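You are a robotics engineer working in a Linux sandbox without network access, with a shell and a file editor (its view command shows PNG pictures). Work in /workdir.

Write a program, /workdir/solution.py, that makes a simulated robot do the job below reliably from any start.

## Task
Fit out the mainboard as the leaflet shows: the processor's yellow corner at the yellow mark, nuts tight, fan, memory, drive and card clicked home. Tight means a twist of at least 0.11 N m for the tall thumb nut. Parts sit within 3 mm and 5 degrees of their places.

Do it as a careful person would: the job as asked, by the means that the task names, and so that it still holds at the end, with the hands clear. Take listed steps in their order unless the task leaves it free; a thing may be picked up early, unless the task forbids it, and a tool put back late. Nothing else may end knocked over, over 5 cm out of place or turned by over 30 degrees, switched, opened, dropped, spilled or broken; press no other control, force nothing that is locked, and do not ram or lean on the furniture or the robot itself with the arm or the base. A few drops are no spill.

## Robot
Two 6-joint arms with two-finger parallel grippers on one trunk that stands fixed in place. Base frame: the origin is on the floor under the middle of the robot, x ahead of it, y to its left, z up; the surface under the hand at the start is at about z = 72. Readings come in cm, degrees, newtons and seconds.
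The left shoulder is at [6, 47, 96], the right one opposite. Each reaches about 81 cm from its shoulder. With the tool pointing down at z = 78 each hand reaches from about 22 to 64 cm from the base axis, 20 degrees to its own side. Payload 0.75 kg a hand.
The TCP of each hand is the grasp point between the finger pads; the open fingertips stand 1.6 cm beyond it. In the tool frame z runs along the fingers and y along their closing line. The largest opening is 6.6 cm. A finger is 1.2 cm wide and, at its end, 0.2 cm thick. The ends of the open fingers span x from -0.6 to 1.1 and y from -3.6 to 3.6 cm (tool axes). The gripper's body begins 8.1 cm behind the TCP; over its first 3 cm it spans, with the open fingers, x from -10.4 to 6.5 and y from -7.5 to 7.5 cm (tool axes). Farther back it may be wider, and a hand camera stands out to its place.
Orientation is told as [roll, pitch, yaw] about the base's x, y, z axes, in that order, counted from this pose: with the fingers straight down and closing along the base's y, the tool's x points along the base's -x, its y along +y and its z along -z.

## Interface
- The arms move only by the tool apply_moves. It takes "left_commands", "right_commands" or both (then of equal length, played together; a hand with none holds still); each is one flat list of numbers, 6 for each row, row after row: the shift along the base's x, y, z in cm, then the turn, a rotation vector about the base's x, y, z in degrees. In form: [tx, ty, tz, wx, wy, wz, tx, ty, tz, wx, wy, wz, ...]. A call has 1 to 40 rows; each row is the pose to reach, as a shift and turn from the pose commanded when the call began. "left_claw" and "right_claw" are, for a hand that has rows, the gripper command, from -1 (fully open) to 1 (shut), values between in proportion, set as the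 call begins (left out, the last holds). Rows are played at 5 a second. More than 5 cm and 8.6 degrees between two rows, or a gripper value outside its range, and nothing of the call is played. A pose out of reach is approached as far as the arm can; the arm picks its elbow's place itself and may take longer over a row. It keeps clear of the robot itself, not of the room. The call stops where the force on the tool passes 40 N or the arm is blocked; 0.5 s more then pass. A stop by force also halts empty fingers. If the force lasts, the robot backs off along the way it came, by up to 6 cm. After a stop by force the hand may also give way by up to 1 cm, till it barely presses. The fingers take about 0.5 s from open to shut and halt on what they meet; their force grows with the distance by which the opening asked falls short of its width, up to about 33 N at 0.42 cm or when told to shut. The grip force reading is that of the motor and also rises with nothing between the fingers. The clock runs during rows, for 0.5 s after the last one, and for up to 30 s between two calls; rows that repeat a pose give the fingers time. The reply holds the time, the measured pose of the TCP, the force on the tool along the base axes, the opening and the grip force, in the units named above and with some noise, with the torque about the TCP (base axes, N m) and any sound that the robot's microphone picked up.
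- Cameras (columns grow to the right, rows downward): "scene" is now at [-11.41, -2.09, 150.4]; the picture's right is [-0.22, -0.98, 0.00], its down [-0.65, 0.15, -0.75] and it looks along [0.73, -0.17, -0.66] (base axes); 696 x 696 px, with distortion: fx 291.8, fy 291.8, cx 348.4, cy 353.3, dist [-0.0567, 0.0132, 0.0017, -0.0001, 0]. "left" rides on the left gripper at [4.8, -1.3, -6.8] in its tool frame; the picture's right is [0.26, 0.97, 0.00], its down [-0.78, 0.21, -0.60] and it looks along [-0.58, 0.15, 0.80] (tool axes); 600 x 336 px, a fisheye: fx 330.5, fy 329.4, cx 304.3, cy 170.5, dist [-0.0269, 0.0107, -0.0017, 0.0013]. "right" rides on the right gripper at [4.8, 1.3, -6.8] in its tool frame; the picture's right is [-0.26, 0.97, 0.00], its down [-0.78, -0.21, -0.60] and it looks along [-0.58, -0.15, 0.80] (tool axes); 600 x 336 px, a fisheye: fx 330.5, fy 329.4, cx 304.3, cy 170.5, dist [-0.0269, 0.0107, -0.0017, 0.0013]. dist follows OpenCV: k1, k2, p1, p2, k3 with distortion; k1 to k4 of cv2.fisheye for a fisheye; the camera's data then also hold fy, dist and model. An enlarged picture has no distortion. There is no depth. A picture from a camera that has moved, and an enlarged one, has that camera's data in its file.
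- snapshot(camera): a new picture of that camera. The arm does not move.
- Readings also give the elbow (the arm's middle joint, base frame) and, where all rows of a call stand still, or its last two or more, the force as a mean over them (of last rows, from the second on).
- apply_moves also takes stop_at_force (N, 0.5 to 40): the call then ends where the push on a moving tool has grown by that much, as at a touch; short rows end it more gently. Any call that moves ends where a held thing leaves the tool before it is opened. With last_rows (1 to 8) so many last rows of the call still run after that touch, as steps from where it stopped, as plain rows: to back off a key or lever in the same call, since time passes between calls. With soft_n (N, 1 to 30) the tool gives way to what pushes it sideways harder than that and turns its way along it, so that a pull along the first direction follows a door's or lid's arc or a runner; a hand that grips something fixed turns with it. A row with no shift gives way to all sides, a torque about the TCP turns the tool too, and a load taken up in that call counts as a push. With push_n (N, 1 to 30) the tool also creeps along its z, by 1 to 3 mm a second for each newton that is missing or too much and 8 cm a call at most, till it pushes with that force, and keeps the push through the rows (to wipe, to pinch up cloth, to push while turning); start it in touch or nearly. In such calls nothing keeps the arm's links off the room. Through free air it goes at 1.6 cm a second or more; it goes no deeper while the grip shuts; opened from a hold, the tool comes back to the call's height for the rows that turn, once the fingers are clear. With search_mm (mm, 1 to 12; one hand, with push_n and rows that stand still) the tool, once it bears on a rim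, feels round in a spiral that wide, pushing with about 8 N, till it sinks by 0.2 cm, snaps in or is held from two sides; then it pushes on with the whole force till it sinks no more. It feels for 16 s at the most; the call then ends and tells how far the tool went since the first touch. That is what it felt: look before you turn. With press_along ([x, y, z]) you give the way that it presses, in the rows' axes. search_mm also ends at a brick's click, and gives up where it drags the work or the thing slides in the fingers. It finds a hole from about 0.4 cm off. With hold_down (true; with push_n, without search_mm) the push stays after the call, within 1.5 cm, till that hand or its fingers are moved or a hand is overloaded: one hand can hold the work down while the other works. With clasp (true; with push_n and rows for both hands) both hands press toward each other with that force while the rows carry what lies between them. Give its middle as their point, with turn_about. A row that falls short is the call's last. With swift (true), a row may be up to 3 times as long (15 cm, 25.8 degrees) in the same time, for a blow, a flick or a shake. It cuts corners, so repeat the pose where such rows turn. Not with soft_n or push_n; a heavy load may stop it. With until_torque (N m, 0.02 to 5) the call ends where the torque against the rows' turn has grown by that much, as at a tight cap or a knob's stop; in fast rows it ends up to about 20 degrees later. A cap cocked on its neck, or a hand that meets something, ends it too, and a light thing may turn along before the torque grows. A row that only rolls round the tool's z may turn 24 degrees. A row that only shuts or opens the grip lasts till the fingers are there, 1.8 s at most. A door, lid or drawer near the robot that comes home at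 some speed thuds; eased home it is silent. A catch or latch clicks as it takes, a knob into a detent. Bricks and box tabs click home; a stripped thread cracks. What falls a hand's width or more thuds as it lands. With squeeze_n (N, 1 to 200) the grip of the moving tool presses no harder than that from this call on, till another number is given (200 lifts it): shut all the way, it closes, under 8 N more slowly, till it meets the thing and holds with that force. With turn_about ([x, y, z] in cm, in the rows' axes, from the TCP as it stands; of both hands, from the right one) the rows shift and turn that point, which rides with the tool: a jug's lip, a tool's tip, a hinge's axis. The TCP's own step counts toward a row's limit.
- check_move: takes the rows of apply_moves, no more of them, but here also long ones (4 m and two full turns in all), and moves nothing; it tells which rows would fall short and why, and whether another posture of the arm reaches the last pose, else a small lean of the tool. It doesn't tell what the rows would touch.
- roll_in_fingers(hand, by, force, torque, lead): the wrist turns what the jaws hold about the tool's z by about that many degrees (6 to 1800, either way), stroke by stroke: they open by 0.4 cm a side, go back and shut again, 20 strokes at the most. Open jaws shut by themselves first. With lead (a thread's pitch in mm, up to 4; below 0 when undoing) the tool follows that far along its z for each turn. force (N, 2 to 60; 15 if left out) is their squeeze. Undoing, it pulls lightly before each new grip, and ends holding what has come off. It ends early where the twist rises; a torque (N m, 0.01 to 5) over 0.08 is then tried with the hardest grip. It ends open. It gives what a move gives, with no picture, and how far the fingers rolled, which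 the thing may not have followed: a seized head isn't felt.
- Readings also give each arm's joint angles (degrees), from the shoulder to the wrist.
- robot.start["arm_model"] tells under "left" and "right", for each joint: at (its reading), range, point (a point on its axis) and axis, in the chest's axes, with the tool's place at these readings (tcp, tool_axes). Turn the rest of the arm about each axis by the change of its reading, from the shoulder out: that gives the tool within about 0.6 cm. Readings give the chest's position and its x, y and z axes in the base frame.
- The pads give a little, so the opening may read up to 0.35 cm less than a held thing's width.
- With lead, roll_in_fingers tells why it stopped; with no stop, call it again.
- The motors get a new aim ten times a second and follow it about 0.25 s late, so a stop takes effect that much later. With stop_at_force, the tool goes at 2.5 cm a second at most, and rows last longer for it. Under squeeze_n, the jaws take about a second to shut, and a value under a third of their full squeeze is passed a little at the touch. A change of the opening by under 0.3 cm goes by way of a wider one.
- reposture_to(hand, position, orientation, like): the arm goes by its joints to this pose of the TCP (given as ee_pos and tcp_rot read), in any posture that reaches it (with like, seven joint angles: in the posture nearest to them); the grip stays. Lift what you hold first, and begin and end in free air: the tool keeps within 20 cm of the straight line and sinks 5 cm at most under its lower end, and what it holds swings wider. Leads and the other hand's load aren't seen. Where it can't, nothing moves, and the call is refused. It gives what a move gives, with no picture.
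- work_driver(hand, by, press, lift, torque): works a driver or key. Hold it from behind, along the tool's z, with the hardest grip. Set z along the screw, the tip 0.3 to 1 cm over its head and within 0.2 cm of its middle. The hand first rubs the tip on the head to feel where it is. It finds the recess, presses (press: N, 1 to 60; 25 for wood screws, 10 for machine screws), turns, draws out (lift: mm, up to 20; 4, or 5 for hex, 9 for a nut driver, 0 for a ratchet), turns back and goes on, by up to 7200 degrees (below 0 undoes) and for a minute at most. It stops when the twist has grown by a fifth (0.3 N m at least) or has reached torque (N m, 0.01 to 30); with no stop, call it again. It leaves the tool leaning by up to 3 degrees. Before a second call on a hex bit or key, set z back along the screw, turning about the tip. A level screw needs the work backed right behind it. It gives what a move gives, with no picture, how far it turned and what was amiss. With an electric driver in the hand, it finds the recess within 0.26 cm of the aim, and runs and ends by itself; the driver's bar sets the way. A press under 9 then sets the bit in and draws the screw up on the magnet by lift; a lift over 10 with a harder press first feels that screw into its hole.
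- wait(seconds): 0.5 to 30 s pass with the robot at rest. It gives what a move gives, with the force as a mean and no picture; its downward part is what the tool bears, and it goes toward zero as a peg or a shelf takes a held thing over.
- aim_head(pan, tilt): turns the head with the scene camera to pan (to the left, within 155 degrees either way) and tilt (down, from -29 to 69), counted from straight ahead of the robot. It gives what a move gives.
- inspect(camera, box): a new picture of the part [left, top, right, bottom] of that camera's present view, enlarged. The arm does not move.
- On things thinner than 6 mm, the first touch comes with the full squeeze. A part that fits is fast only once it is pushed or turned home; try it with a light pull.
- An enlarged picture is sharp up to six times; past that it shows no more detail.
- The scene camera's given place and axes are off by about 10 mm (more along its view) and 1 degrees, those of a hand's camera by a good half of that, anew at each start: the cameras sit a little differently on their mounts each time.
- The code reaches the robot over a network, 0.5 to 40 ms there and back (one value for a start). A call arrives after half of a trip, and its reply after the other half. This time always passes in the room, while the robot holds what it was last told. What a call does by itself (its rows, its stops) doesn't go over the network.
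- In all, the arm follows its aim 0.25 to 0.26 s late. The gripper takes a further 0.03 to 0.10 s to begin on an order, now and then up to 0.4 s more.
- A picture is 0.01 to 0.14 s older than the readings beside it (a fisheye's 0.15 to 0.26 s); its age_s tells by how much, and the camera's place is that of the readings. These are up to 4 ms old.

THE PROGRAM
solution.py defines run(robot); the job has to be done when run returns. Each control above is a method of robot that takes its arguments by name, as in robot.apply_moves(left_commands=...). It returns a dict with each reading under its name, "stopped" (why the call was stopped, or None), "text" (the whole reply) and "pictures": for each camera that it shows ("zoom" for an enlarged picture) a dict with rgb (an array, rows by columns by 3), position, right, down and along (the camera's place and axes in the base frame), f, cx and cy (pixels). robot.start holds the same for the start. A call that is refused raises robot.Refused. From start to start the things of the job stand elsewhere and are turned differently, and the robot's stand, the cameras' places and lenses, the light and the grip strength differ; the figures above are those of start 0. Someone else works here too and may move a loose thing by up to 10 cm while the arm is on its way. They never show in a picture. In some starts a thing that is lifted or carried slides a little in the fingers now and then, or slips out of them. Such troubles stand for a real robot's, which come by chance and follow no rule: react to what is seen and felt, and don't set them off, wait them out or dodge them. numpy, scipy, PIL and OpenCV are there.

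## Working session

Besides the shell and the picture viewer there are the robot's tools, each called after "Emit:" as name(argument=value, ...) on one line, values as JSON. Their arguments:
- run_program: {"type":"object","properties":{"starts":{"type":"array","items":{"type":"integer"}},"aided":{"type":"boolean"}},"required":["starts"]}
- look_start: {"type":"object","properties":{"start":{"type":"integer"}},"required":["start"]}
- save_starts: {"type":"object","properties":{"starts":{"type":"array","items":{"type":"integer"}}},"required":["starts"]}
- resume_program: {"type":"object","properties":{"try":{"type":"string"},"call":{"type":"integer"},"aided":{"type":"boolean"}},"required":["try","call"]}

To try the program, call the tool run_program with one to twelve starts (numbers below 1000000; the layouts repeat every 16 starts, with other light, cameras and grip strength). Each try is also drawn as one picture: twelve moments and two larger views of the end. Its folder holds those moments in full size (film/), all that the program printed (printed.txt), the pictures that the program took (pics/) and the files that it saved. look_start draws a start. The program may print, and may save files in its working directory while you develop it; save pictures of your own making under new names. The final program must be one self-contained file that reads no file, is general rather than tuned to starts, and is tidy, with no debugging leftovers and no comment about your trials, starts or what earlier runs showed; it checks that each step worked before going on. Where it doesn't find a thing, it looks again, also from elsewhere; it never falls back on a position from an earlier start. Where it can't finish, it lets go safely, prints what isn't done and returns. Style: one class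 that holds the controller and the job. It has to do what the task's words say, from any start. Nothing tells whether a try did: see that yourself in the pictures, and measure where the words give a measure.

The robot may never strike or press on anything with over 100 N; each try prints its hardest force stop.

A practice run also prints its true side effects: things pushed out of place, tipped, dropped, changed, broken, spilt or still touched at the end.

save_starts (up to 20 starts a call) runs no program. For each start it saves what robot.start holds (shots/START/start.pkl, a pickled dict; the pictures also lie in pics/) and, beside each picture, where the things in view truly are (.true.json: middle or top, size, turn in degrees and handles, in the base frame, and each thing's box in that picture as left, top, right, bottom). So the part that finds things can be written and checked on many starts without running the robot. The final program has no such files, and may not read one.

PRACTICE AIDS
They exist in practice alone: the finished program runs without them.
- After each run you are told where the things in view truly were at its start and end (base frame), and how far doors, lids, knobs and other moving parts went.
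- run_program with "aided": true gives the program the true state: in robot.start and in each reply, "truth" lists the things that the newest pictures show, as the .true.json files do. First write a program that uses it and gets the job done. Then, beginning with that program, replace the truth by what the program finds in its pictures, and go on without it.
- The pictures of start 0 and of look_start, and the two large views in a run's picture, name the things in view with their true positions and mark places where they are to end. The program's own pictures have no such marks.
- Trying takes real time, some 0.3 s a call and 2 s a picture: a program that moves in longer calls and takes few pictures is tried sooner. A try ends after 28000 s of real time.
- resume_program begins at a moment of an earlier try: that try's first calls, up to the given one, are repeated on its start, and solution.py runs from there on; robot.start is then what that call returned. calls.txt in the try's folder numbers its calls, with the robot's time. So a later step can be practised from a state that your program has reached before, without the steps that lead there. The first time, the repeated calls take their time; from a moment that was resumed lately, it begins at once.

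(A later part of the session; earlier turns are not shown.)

```bash
cd /workdir; ls runs; cat runs/*start1/printed.txt
```

```text
002_start0
003_start1
003_start10
003_start11
003_start14
003_start15
003_start2
003_start4
003_start5
003_start6
003_start7
003_start8
003_start9
2.3863658905029297 [] time_s: 2.9
left_ee_pos: [25.23, 44.76, 104.67]
left_tcp_rot: [-0.3, 0.6, -0.2]
left_force: [8.5, -2.0, 3.8]
left_wrist_torque: [-0.03, -0.25, 0.04]
left_finger_gap: 6.6
left_grip_force: 0.1
left_joint angles: [6.3, -31.2, 0.0, 121.4, 0.4, 90.4, 6.1]
left_elbow: [-4.56, 48.15, 124.79]
right_ee_pos: [22.26, -54.66, 104.67]
right_tcp_rot: [0.5, 0.3, 0.2]
right_force: [-1.6, 1.0, -0.4]
right_wrist_torque: [0.04, 0.03, -0.01]
right_finger_gap: 6.61
right_grip_force: 0.0
right_joint angles: [-25.6, -34.0, 0.0, 123.2, 0.3, 91.4, -25.8]
right_elbow: [-4.71, -41.83, 124.1]
left joints allow a turn about the tool's z of: [180.0, -170.0]
right joints allow a turn about the tool's z of: [200.0, -140.0]
chest position: [-0.01, 0.0, 95.99]
chest axes: [[1.0, 0.0, 0.0], [0.0, 1.0, 0.0], [0.0, 0.0, 1.0]]
head pan, tilt: [-3.8, 45.6]
1.6682591438293457 7.53 times; it has an f, cx and cy of its own
1.5682809352874756 5.67 times; it has an f, cx and cy of its own
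1.2765545845031738 5.96 times; it has an f, cx and cy of its own
2.4550232887268066 5.22 times; it has an f, cx and cy of its own
```

```bash
cd /workdir; cat > /tmp/mont.py <<'EOF'
import sys, cv2, numpy as np
# usage: mont.py out cols size files...
out, cols, size = sys.argv[1], int(sys.argv[2]), int(sys.argv[3])
ims=[]
for f in sys.argv[4:]:
    im=cv2.imread(f)
    s=size/max(im.shape[:2]); im=cv2.resize(im,None,fx=s,fy=s,interpolation=cv2.INTER_AREA)
    lab=f.replace('runs/','').replace('/pics','').replace('.png','')[-30:]
    cv2.putText(im,lab,(3,14),cv2.FONT_HERSHEY_SIMPLEX,0.45,(0,255,255),1,cv2.LINE_AA)
    ims.append(im)
H=max(i.shape[0] for i in ims); W=max(i.shape[1] for i in ims)
ims=[np.pad(i,((0,H-i.shape[0]),(0,W-i.shape[1]),(0,0))) for i in ims]
while len(ims)%cols: ims.append(ims[0]*0)
cv2.imwrite(out,np.vstack([np.hstack(ims[i:i+cols]) for i in range(0,len(ims),cols)]))
EOF
mkdir -p tools; cp /tmp/mont.py tools/; python3 tools/mont.py view/m.png 4 450 runs/003_start{1,2,5,6,7,8,9,10,11,14,15,4}/pics/001_zoom.png;  python3 tools/mont.py view/m2.png 4 450 runs/003_start{1,2,5,6,7,8,9,10,11,14,15,4}/pics/002_zoom.png
```

```text
[ WARN:0@0.006] global loadsave.cpp:275 findDecoder imread_('runs/003_start1/pics/001_zoom.png'): can't open/read file: check file path/integrity
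Traceback (most recent call last):
  File "/workdir/tools/mont.py", line 7, in <module>
    s=size/max(im.shape[:2]); im=cv2.resize(im,None,fx=s,fy=s,interpolation=cv2.INTER_AREA)
               ^^^^^^^^
AttributeError: 'NoneType' object has no attribute 'shape'
```

View /workdir/view/m.png

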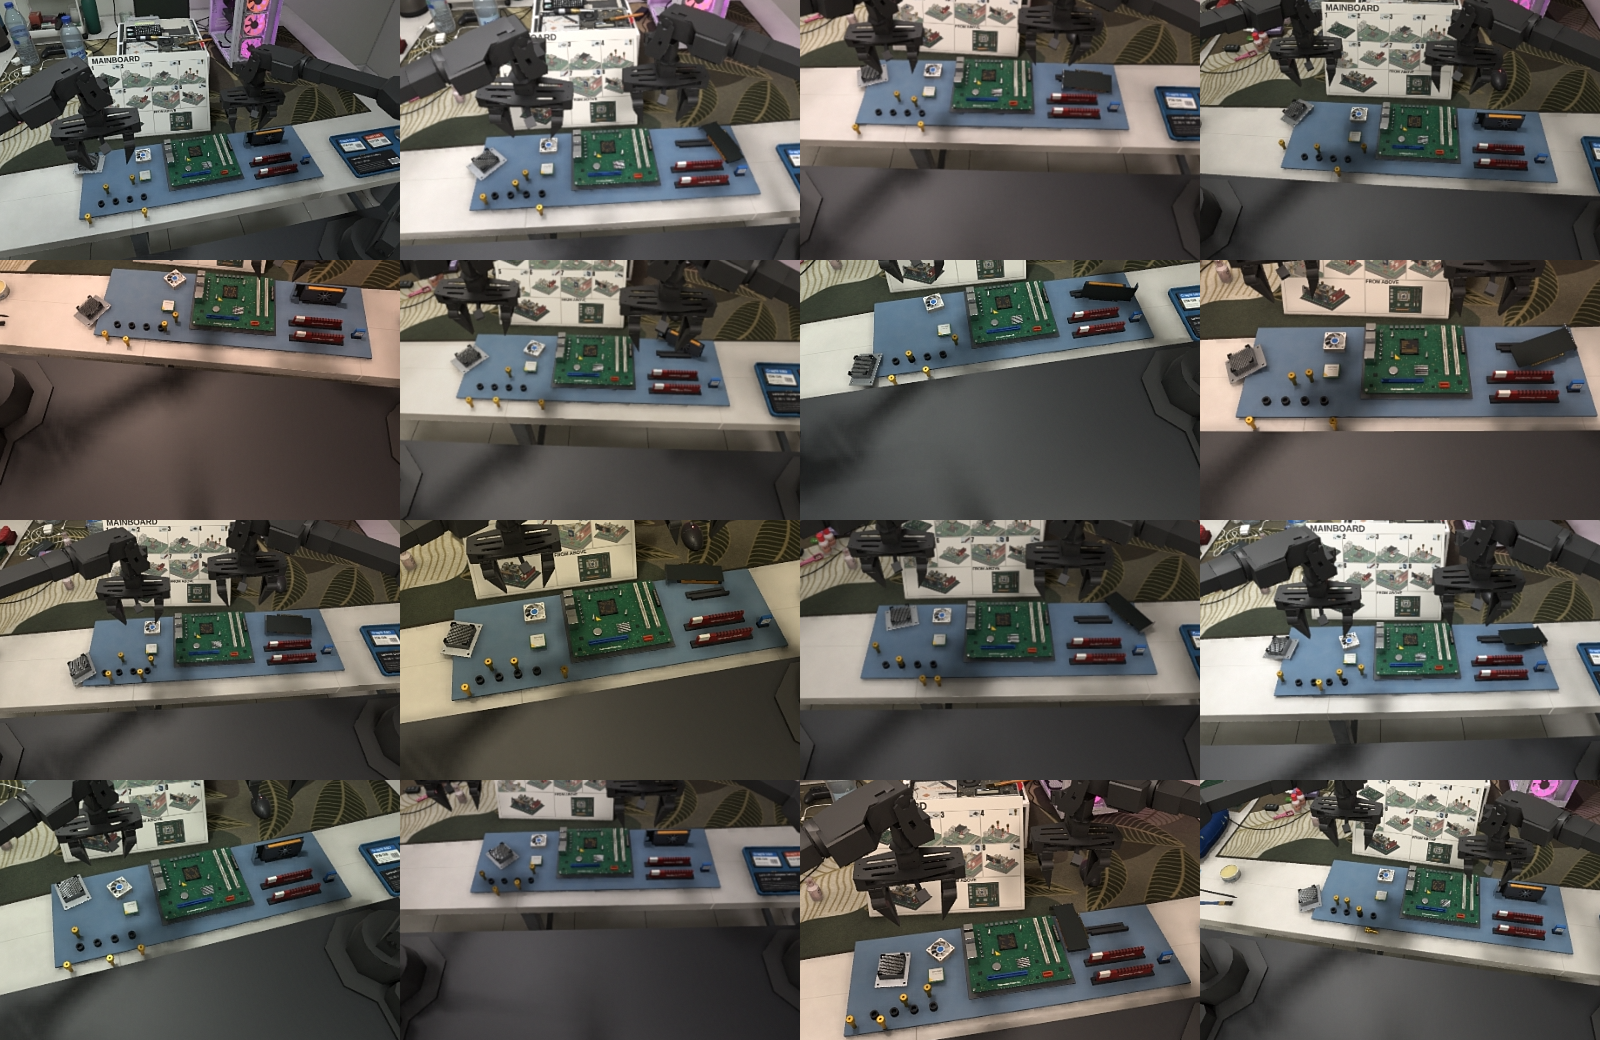

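View /workdir/view/m2.png

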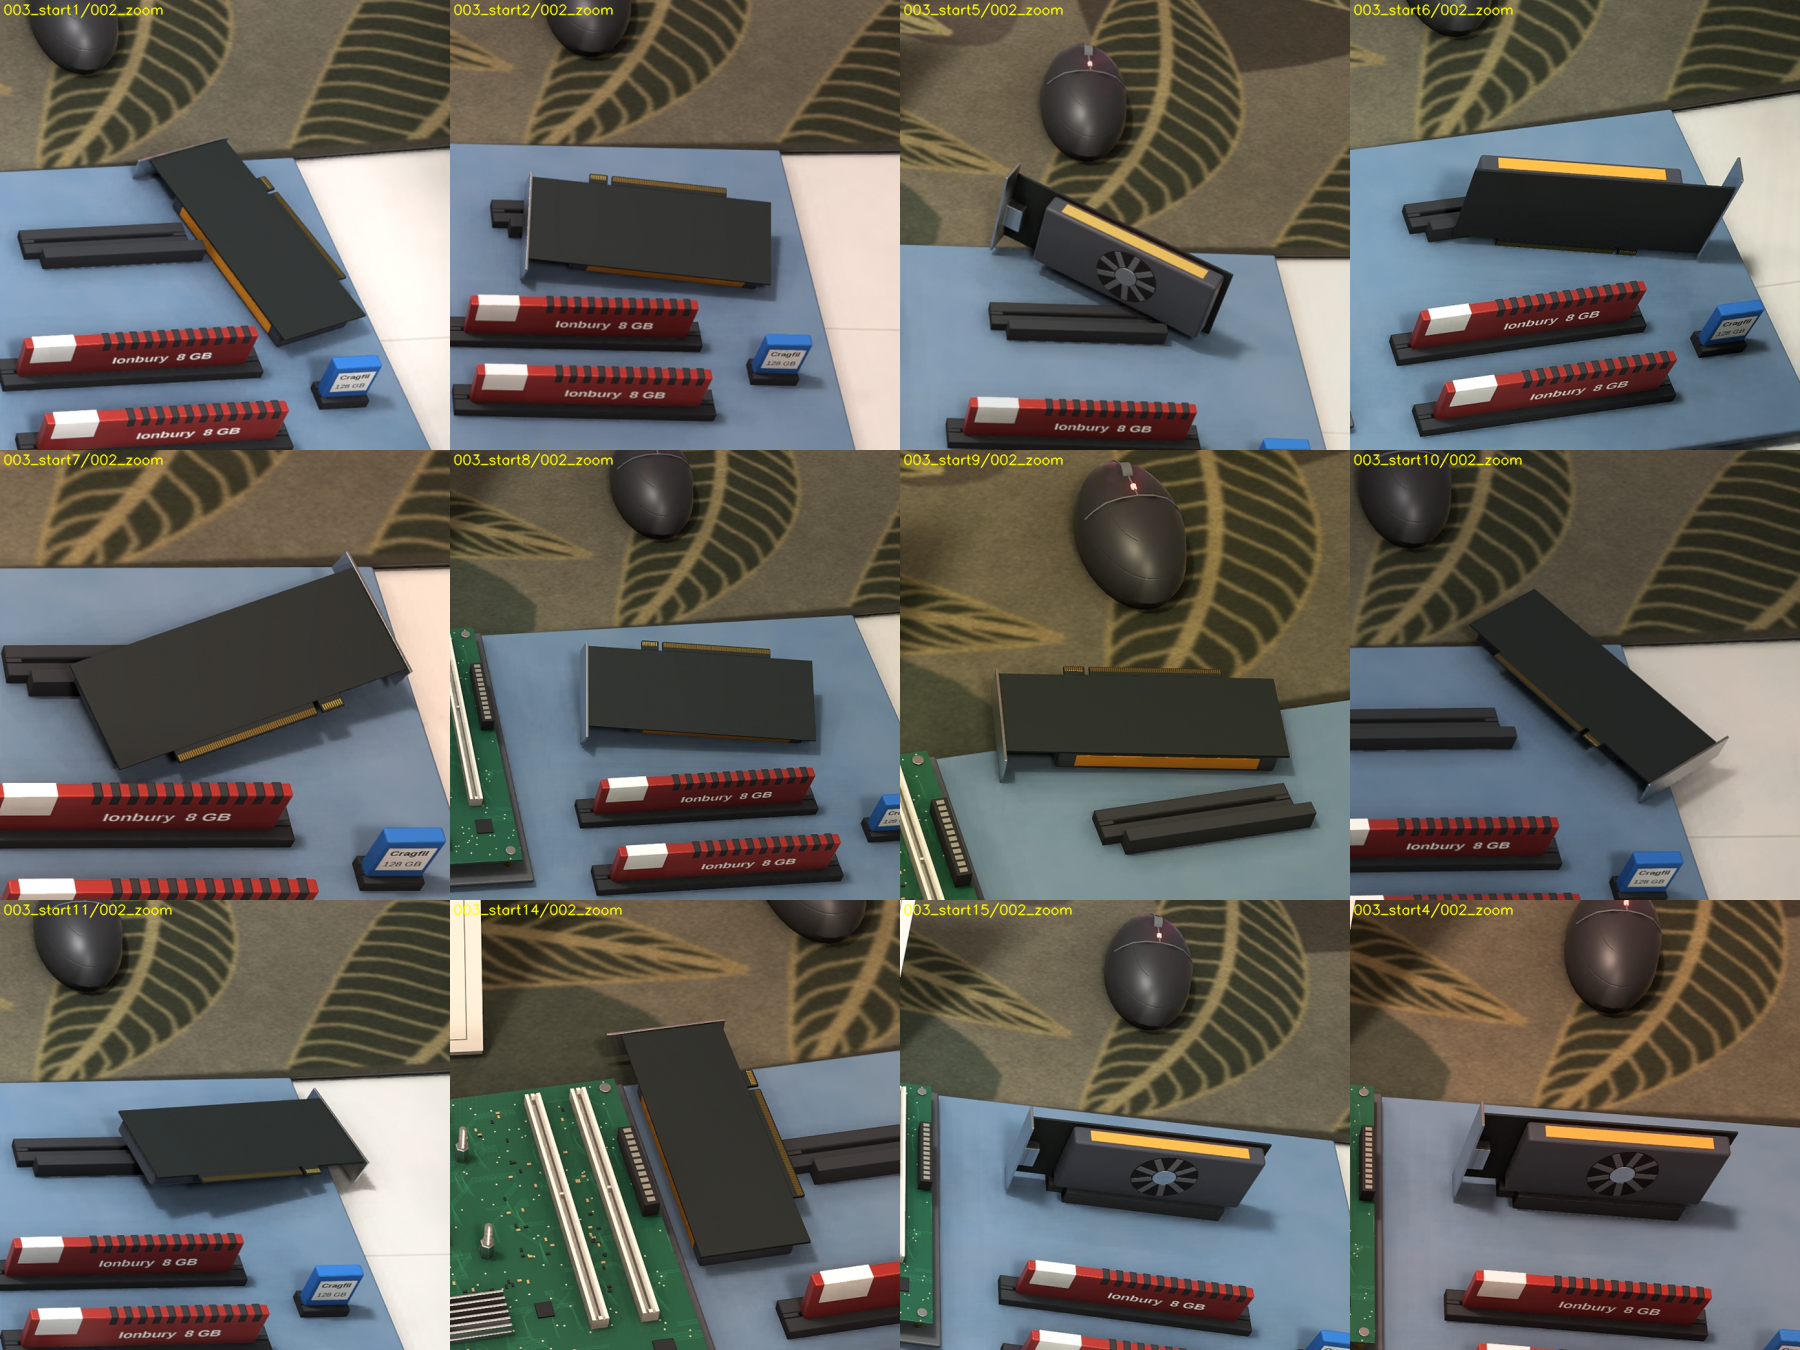

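View /workdir/runs/003_start9/pics/004_zoom.png

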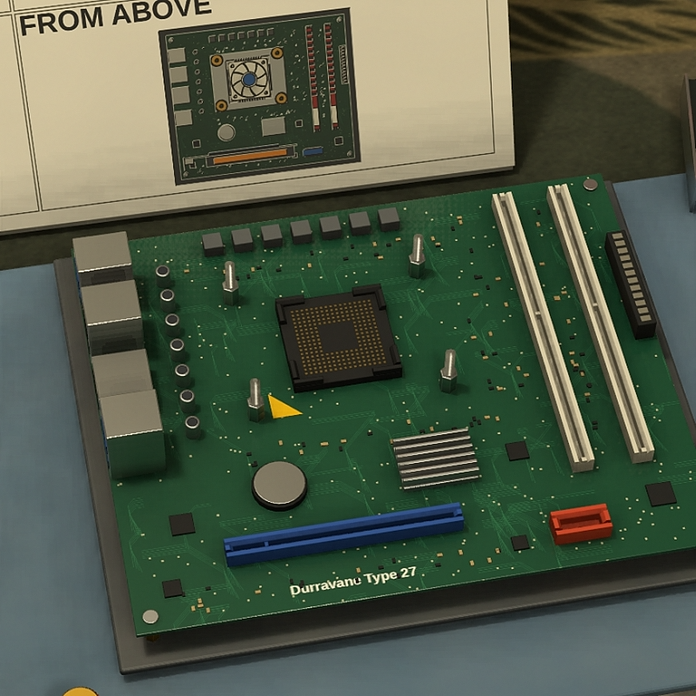

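```bash
cd /workdir; python3 tools/mont.py view/m.png 4 420 runs/003_start{1,2,5,6,7,8,9,10,11,14,15,4}/pics/003_zoom.png; python3 -c "
import cv2
im=cv2.imread('runs/003_start14/pics/005_zoom.png'); cv2.imwrite('view/l.png', cv2.resize(im,None,fx=2,fy=2,interpolation=cv2.INTER_CUBIC))"
```

```text
(no output)
```

View /workdir/view/m.png

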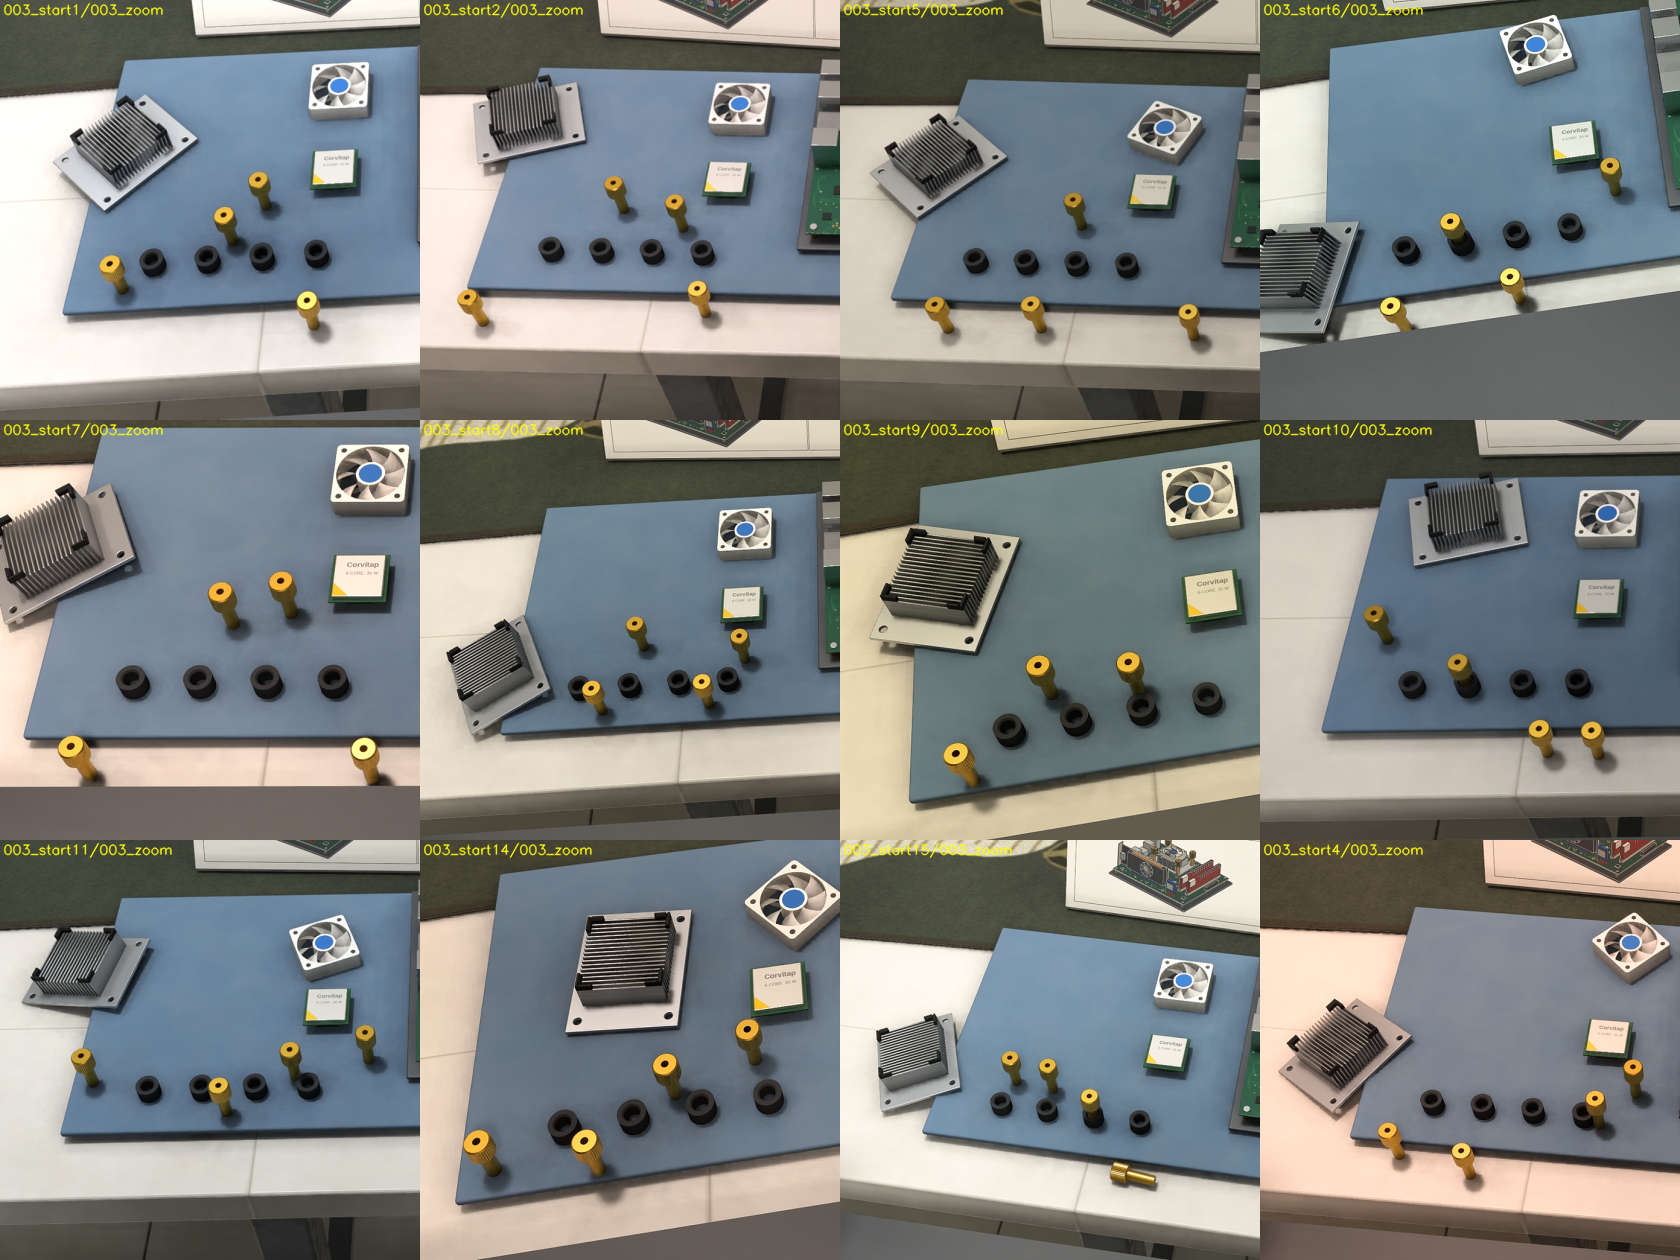

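View /workdir/view/l.png

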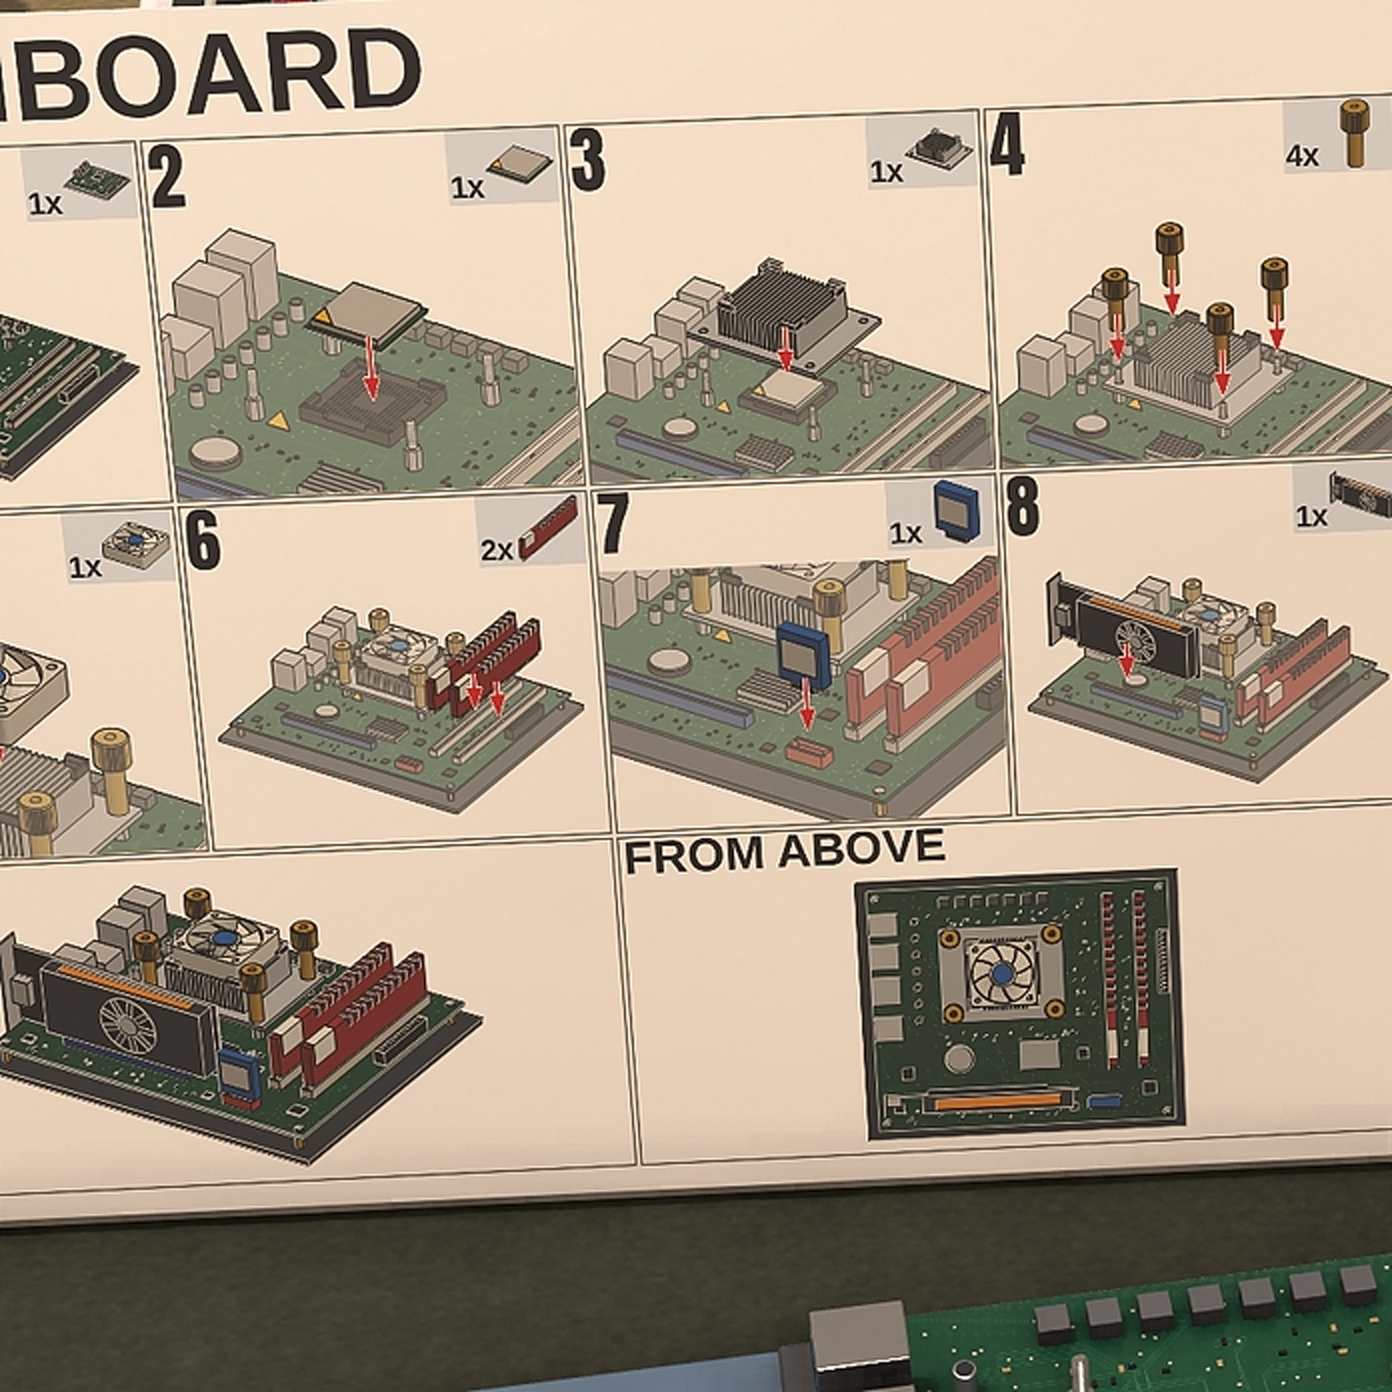

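```bash
cd /workdir
cat > solution.py <<'EOF'
import numpy as np, pickle, os, time
from scipy.spatial.transform import Rotation as Rot
R0 = np.diag([-1., 1, -1])
def rpy(a): return Rot.from_euler('xyz', a, degrees=True).as_matrix() @ R0
LOG = []
def run(robot):
    s = robot.start
    def call(name, **k):
        r = getattr(robot, name)(**k)
        LOG.append((name, k, {a: b for a, b in r.items() if a != 'pictures'}, {c: {a: b for a, b in p.items() if a != 'rgb'} for c, p in r.get('pictures', {}).items()}))
        return r
    T = {t['name']: t for t in s['truth']}
    cmd = {h: (np.array(s[h+'_ee_pos']), rpy(s[h+'_tcp_rot'])) for h in ('left', 'right')}
    def go(h, p, R, hold=2):
        p0, Ra = cmd[h]
        d = np.array(p, float)-p0; w = Rot.from_matrix(R @ Ra.T).as_rotvec(degrees=True)
        n = int(max(np.linalg.norm(d)/3, np.linalg.norm(w)/8, 1))+1
        rows = [np.r_[d, w]*(i+1)/n for i in range(n)]+[np.r_[d, w]]*hold
        r = call('apply_moves', **{h+'_commands': np.ravel(rows).tolist()})
        cmd[h] = (np.array(p, float), R)
        if r['stopped']: print(r['stopped'])
        return r
    def view(h, target, dist, az, el):
        """camera looks at target from azimuth az (0 = from the robot), el degrees below the horizontal"""
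        sg = 1 if h == 'left' else -1
        cp = np.array([4.8, -1.3*sg, -6.8]); Rc = np.array([[.26*sg, .97, 0], [-.78, .21*sg, -.6], [-.58, .15*sg, .8]]).T
        U, _, V = np.linalg.svd(Rc); Rc = U @ V
        a, e = np.radians(az), np.radians(el)
        al = np.array([np.cos(a)*np.cos(e), np.sin(a)*np.cos(e), -np.sin(e)]); ri = np.array([-np.sin(a), np.cos(a), 0])
        Rw = np.c_[ri, np.cross(al, ri), al]
        Rw = Rw @ Rot.from_euler('x', -13, degrees=True).as_matrix()
        R = Rw @ Rc.T
        p = np.array(target)-al*dist-R @ cp
        if p[2] < 83: print('low', p); return
        go(h, p, R)
        call('inspect', camera=h, box=[170, 0, 430, 260])
    b = np.array(T['test mainboard']['centre']); b[2] = 75
    go('right', [25, -55, 100], rpy([0, 0, 0]))
    for off, dist, az, el in [((0,0,0),34,0,75), ((4,1,0),20,0,75), ((4,7,0),20,0,60), ((-5,6,0),20,0,75), ((-5,-6,0),20,0,75), ((4,-7,0),20,0,75),
                              ((4,1,0),20,-70,65), ((-5,0,0),20,-70,65), ((3,-7,0),20,-70,65), ((4,3,0),22,70,65), ((-5,3,0),22,70,65),
                              ((-3.3,19,0),18,0,70), ((5.2,19,0),19,0,70), ((1,19,0),19,-70,60), ((5.5,39.6,0),20,0,70), ((5.5,39.6,0),20,-80,55), ((-9,27,0),20,0,60)]:
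        view('left', b+off, dist, az, el)
    go('left', [25, 45, 100], rpy([0, 0, 0]))
    for off, dist, az, el in [((0,0,0),30,0,60), ((-7,-4,0),19,60,65), ((-7,-24,0),22,0,65), ((-7,-24,0),22,80,65), ((-7.8,-35,0),19,0,55), ((3.5,-24,2),24,0,55), ((3.5,-24,2),24,80,65), ((3.5,-24,2),24,-70,65), ((3.5,-24,2),24,150,60)]:
        view('right', b+off, dist, az, el)
    go('right', [35, -25, 92], rpy([0, 0, 0]))
    call('snapshot', camera='right')
    # small steps
    rng = np.random.default_rng(0)
    for ax in range(3):
        for st in [.1]*8+[-.1]*12:
            d = np.zeros(3); d[ax] = st
            go('right', cmd['right'][0]+d, cmd['right'][1], hold=0)
    for c in (0, 1):
        call('apply_moves', right_commands=[0]*18, right_claw=c)
        call('snapshot', camera='right')
    pickle.dump((LOG, {a: b for a, b in s.items() if a != 'pictures'}), open('log.pkl', 'wb'))
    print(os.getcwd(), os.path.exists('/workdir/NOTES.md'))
EOF
```

```text
(no output)
```

Emit:
run_program(starts=[3], aided=true)

```text
start 3: the program ran to its end; ended at 133 s after 120 calls; force stops 0; side effects: none; picture: runs/004_start3/film.png
truly, at the start (base frame, cm): processor middle [37.0, 16.0, 74.4], turned -90.0 degrees; finned heatsink middle [45.8, 36.6, 74.5], turned -30.0 degrees; tall thumb nut middle [32.5, 12.5, 75.1], turned 167.0 degrees; tall thumb nut middle [25.2, 19.0, 73.9], turned 167.0 degrees; tall thumb nut middle [31.6, 25.9, 75.1], turned 144.0 degrees; tall thumb nut middle [33.0, 37.1, 73.9], turned -74.0 degrees; white heatsink fan middle [45.5, 16.0, 73.9], turned -90.0 degrees; red memory stick middle [29.9, -26.5, 75.0], turned 180.0 degrees; red memory stick middle [34.9, -26.5, 75.0], turned 180.0 degrees; plug-in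 drive middle [32.5, -38.0, 75.0], turned -90.0 degrees; graphics card middle [43.8, -27.0, 76.7], turned -90.0 degrees; test mainboard middle [40.3, -3.0, 75.6], turned -90.0 degrees; blue kit board middle [38.5, -3.0, 73.2], turned -90.0 degrees; mainboard leaflet middle [64.3, 7.6, 85.7], turned -89.0 degrees
truly, at the end (base frame, cm): processor middle [37.0, 16.0, 74.4], turned -90.0 degrees; finned heatsink middle [45.8, 36.6, 74.5], turned -30.0 degrees; tall thumb nut middle [32.5, 12.5, 75.1], turned 167.0 degrees; tall thumb nut middle [25.2, 19.0, 73.9], turned 167.0 degrees; tall thumb nut middle [31.6, 25.9, 75.1], turned 144.0 degrees; tall thumb nut middle [33.0, 37.1, 73.9], turned -74.0 degrees; white heatsink fan middle [45.5, 16.0, 73.9], turned -90.0 degrees; red memory stick middle [29.9, -26.5, 75.0], turned 180.0 degrees; red memory stick middle [34.9, -26.5, 75.0], turned 180.0 degrees; plug-in drive middle [32.5, -38.0, 75.0], turned -90.0 degrees; graphics card middle [43.8, -27.0, 76.7], turned -90.0 degrees; computer mouse middle [65.4, -30.9, 74.1], turned -94.0 degrees; test mainboard middle [40.3, -3.0, 75.6], turned -90.0 degrees; blue kit board middle [38.5, -3.0, 73.2], turned -90.0 degrees; blue brush middle [27.0, 71.3, 72.3], turned -82.0 degrees; solid state drive middle [37.0, -60.0, 72.7], turned -92.0 degrees
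/workdir/runs/004_start3 True
```

```bash
cd /workdir; ls runs/004*/ runs/004*/pics | tr '\n' ' '; python3 tools/mont.py view/m.png 6 300 runs/004_start3/pics/*zoom.png runs/004_start3/pics/*_right.png
```

```text
runs/004_start3/: calls.txt film film.png log.pkl pics printed.txt solution.py  runs/004_start3/pics: 000_left.json 000_left.png 000_right.json 000_right.png 000_scene.json 000_scene.png 004_zoom.json 004_zoom.png 006_zoom.json 006_zoom.png 008_zoom.json 008_zoom.png 011_zoom.json 011_zoom.png 013_zoom.json 013_zoom.png 015_zoom.json 015_zoom.png 018_zoom.json 018_zoom.png 020_zoom.json 020_zoom.png 022_zoom.json 022_zoom.png 025_zoom.json 025_zoom.png 027_zoom.json 027_zoom.png 029_zoom.json 029_zoom.png 032_zoom.json 032_zoom.png 034_zoom.json 034_zoom.png 037_zoom.json 037_zoom.png 039_zoom.json 039_zoom.png 042_zoom.json 042_zoom.png 046_zoom.json 046_zoom.png 048_zoom.json 048_zoom.png 051_zoom.json 051_zoom.png 053_zoom.json 053_zoom.png 056_zoom.json 056_zoom.png 058_zoom.json 058_zoom.png 061_zoom.json 061_zoom.png 063_zoom.json 063_zoom.png 066_zoom.json 066_zoom.png 068_right.json 068_right.png 139_right.json 139_right.png 141_right.json 141_right.png 
```

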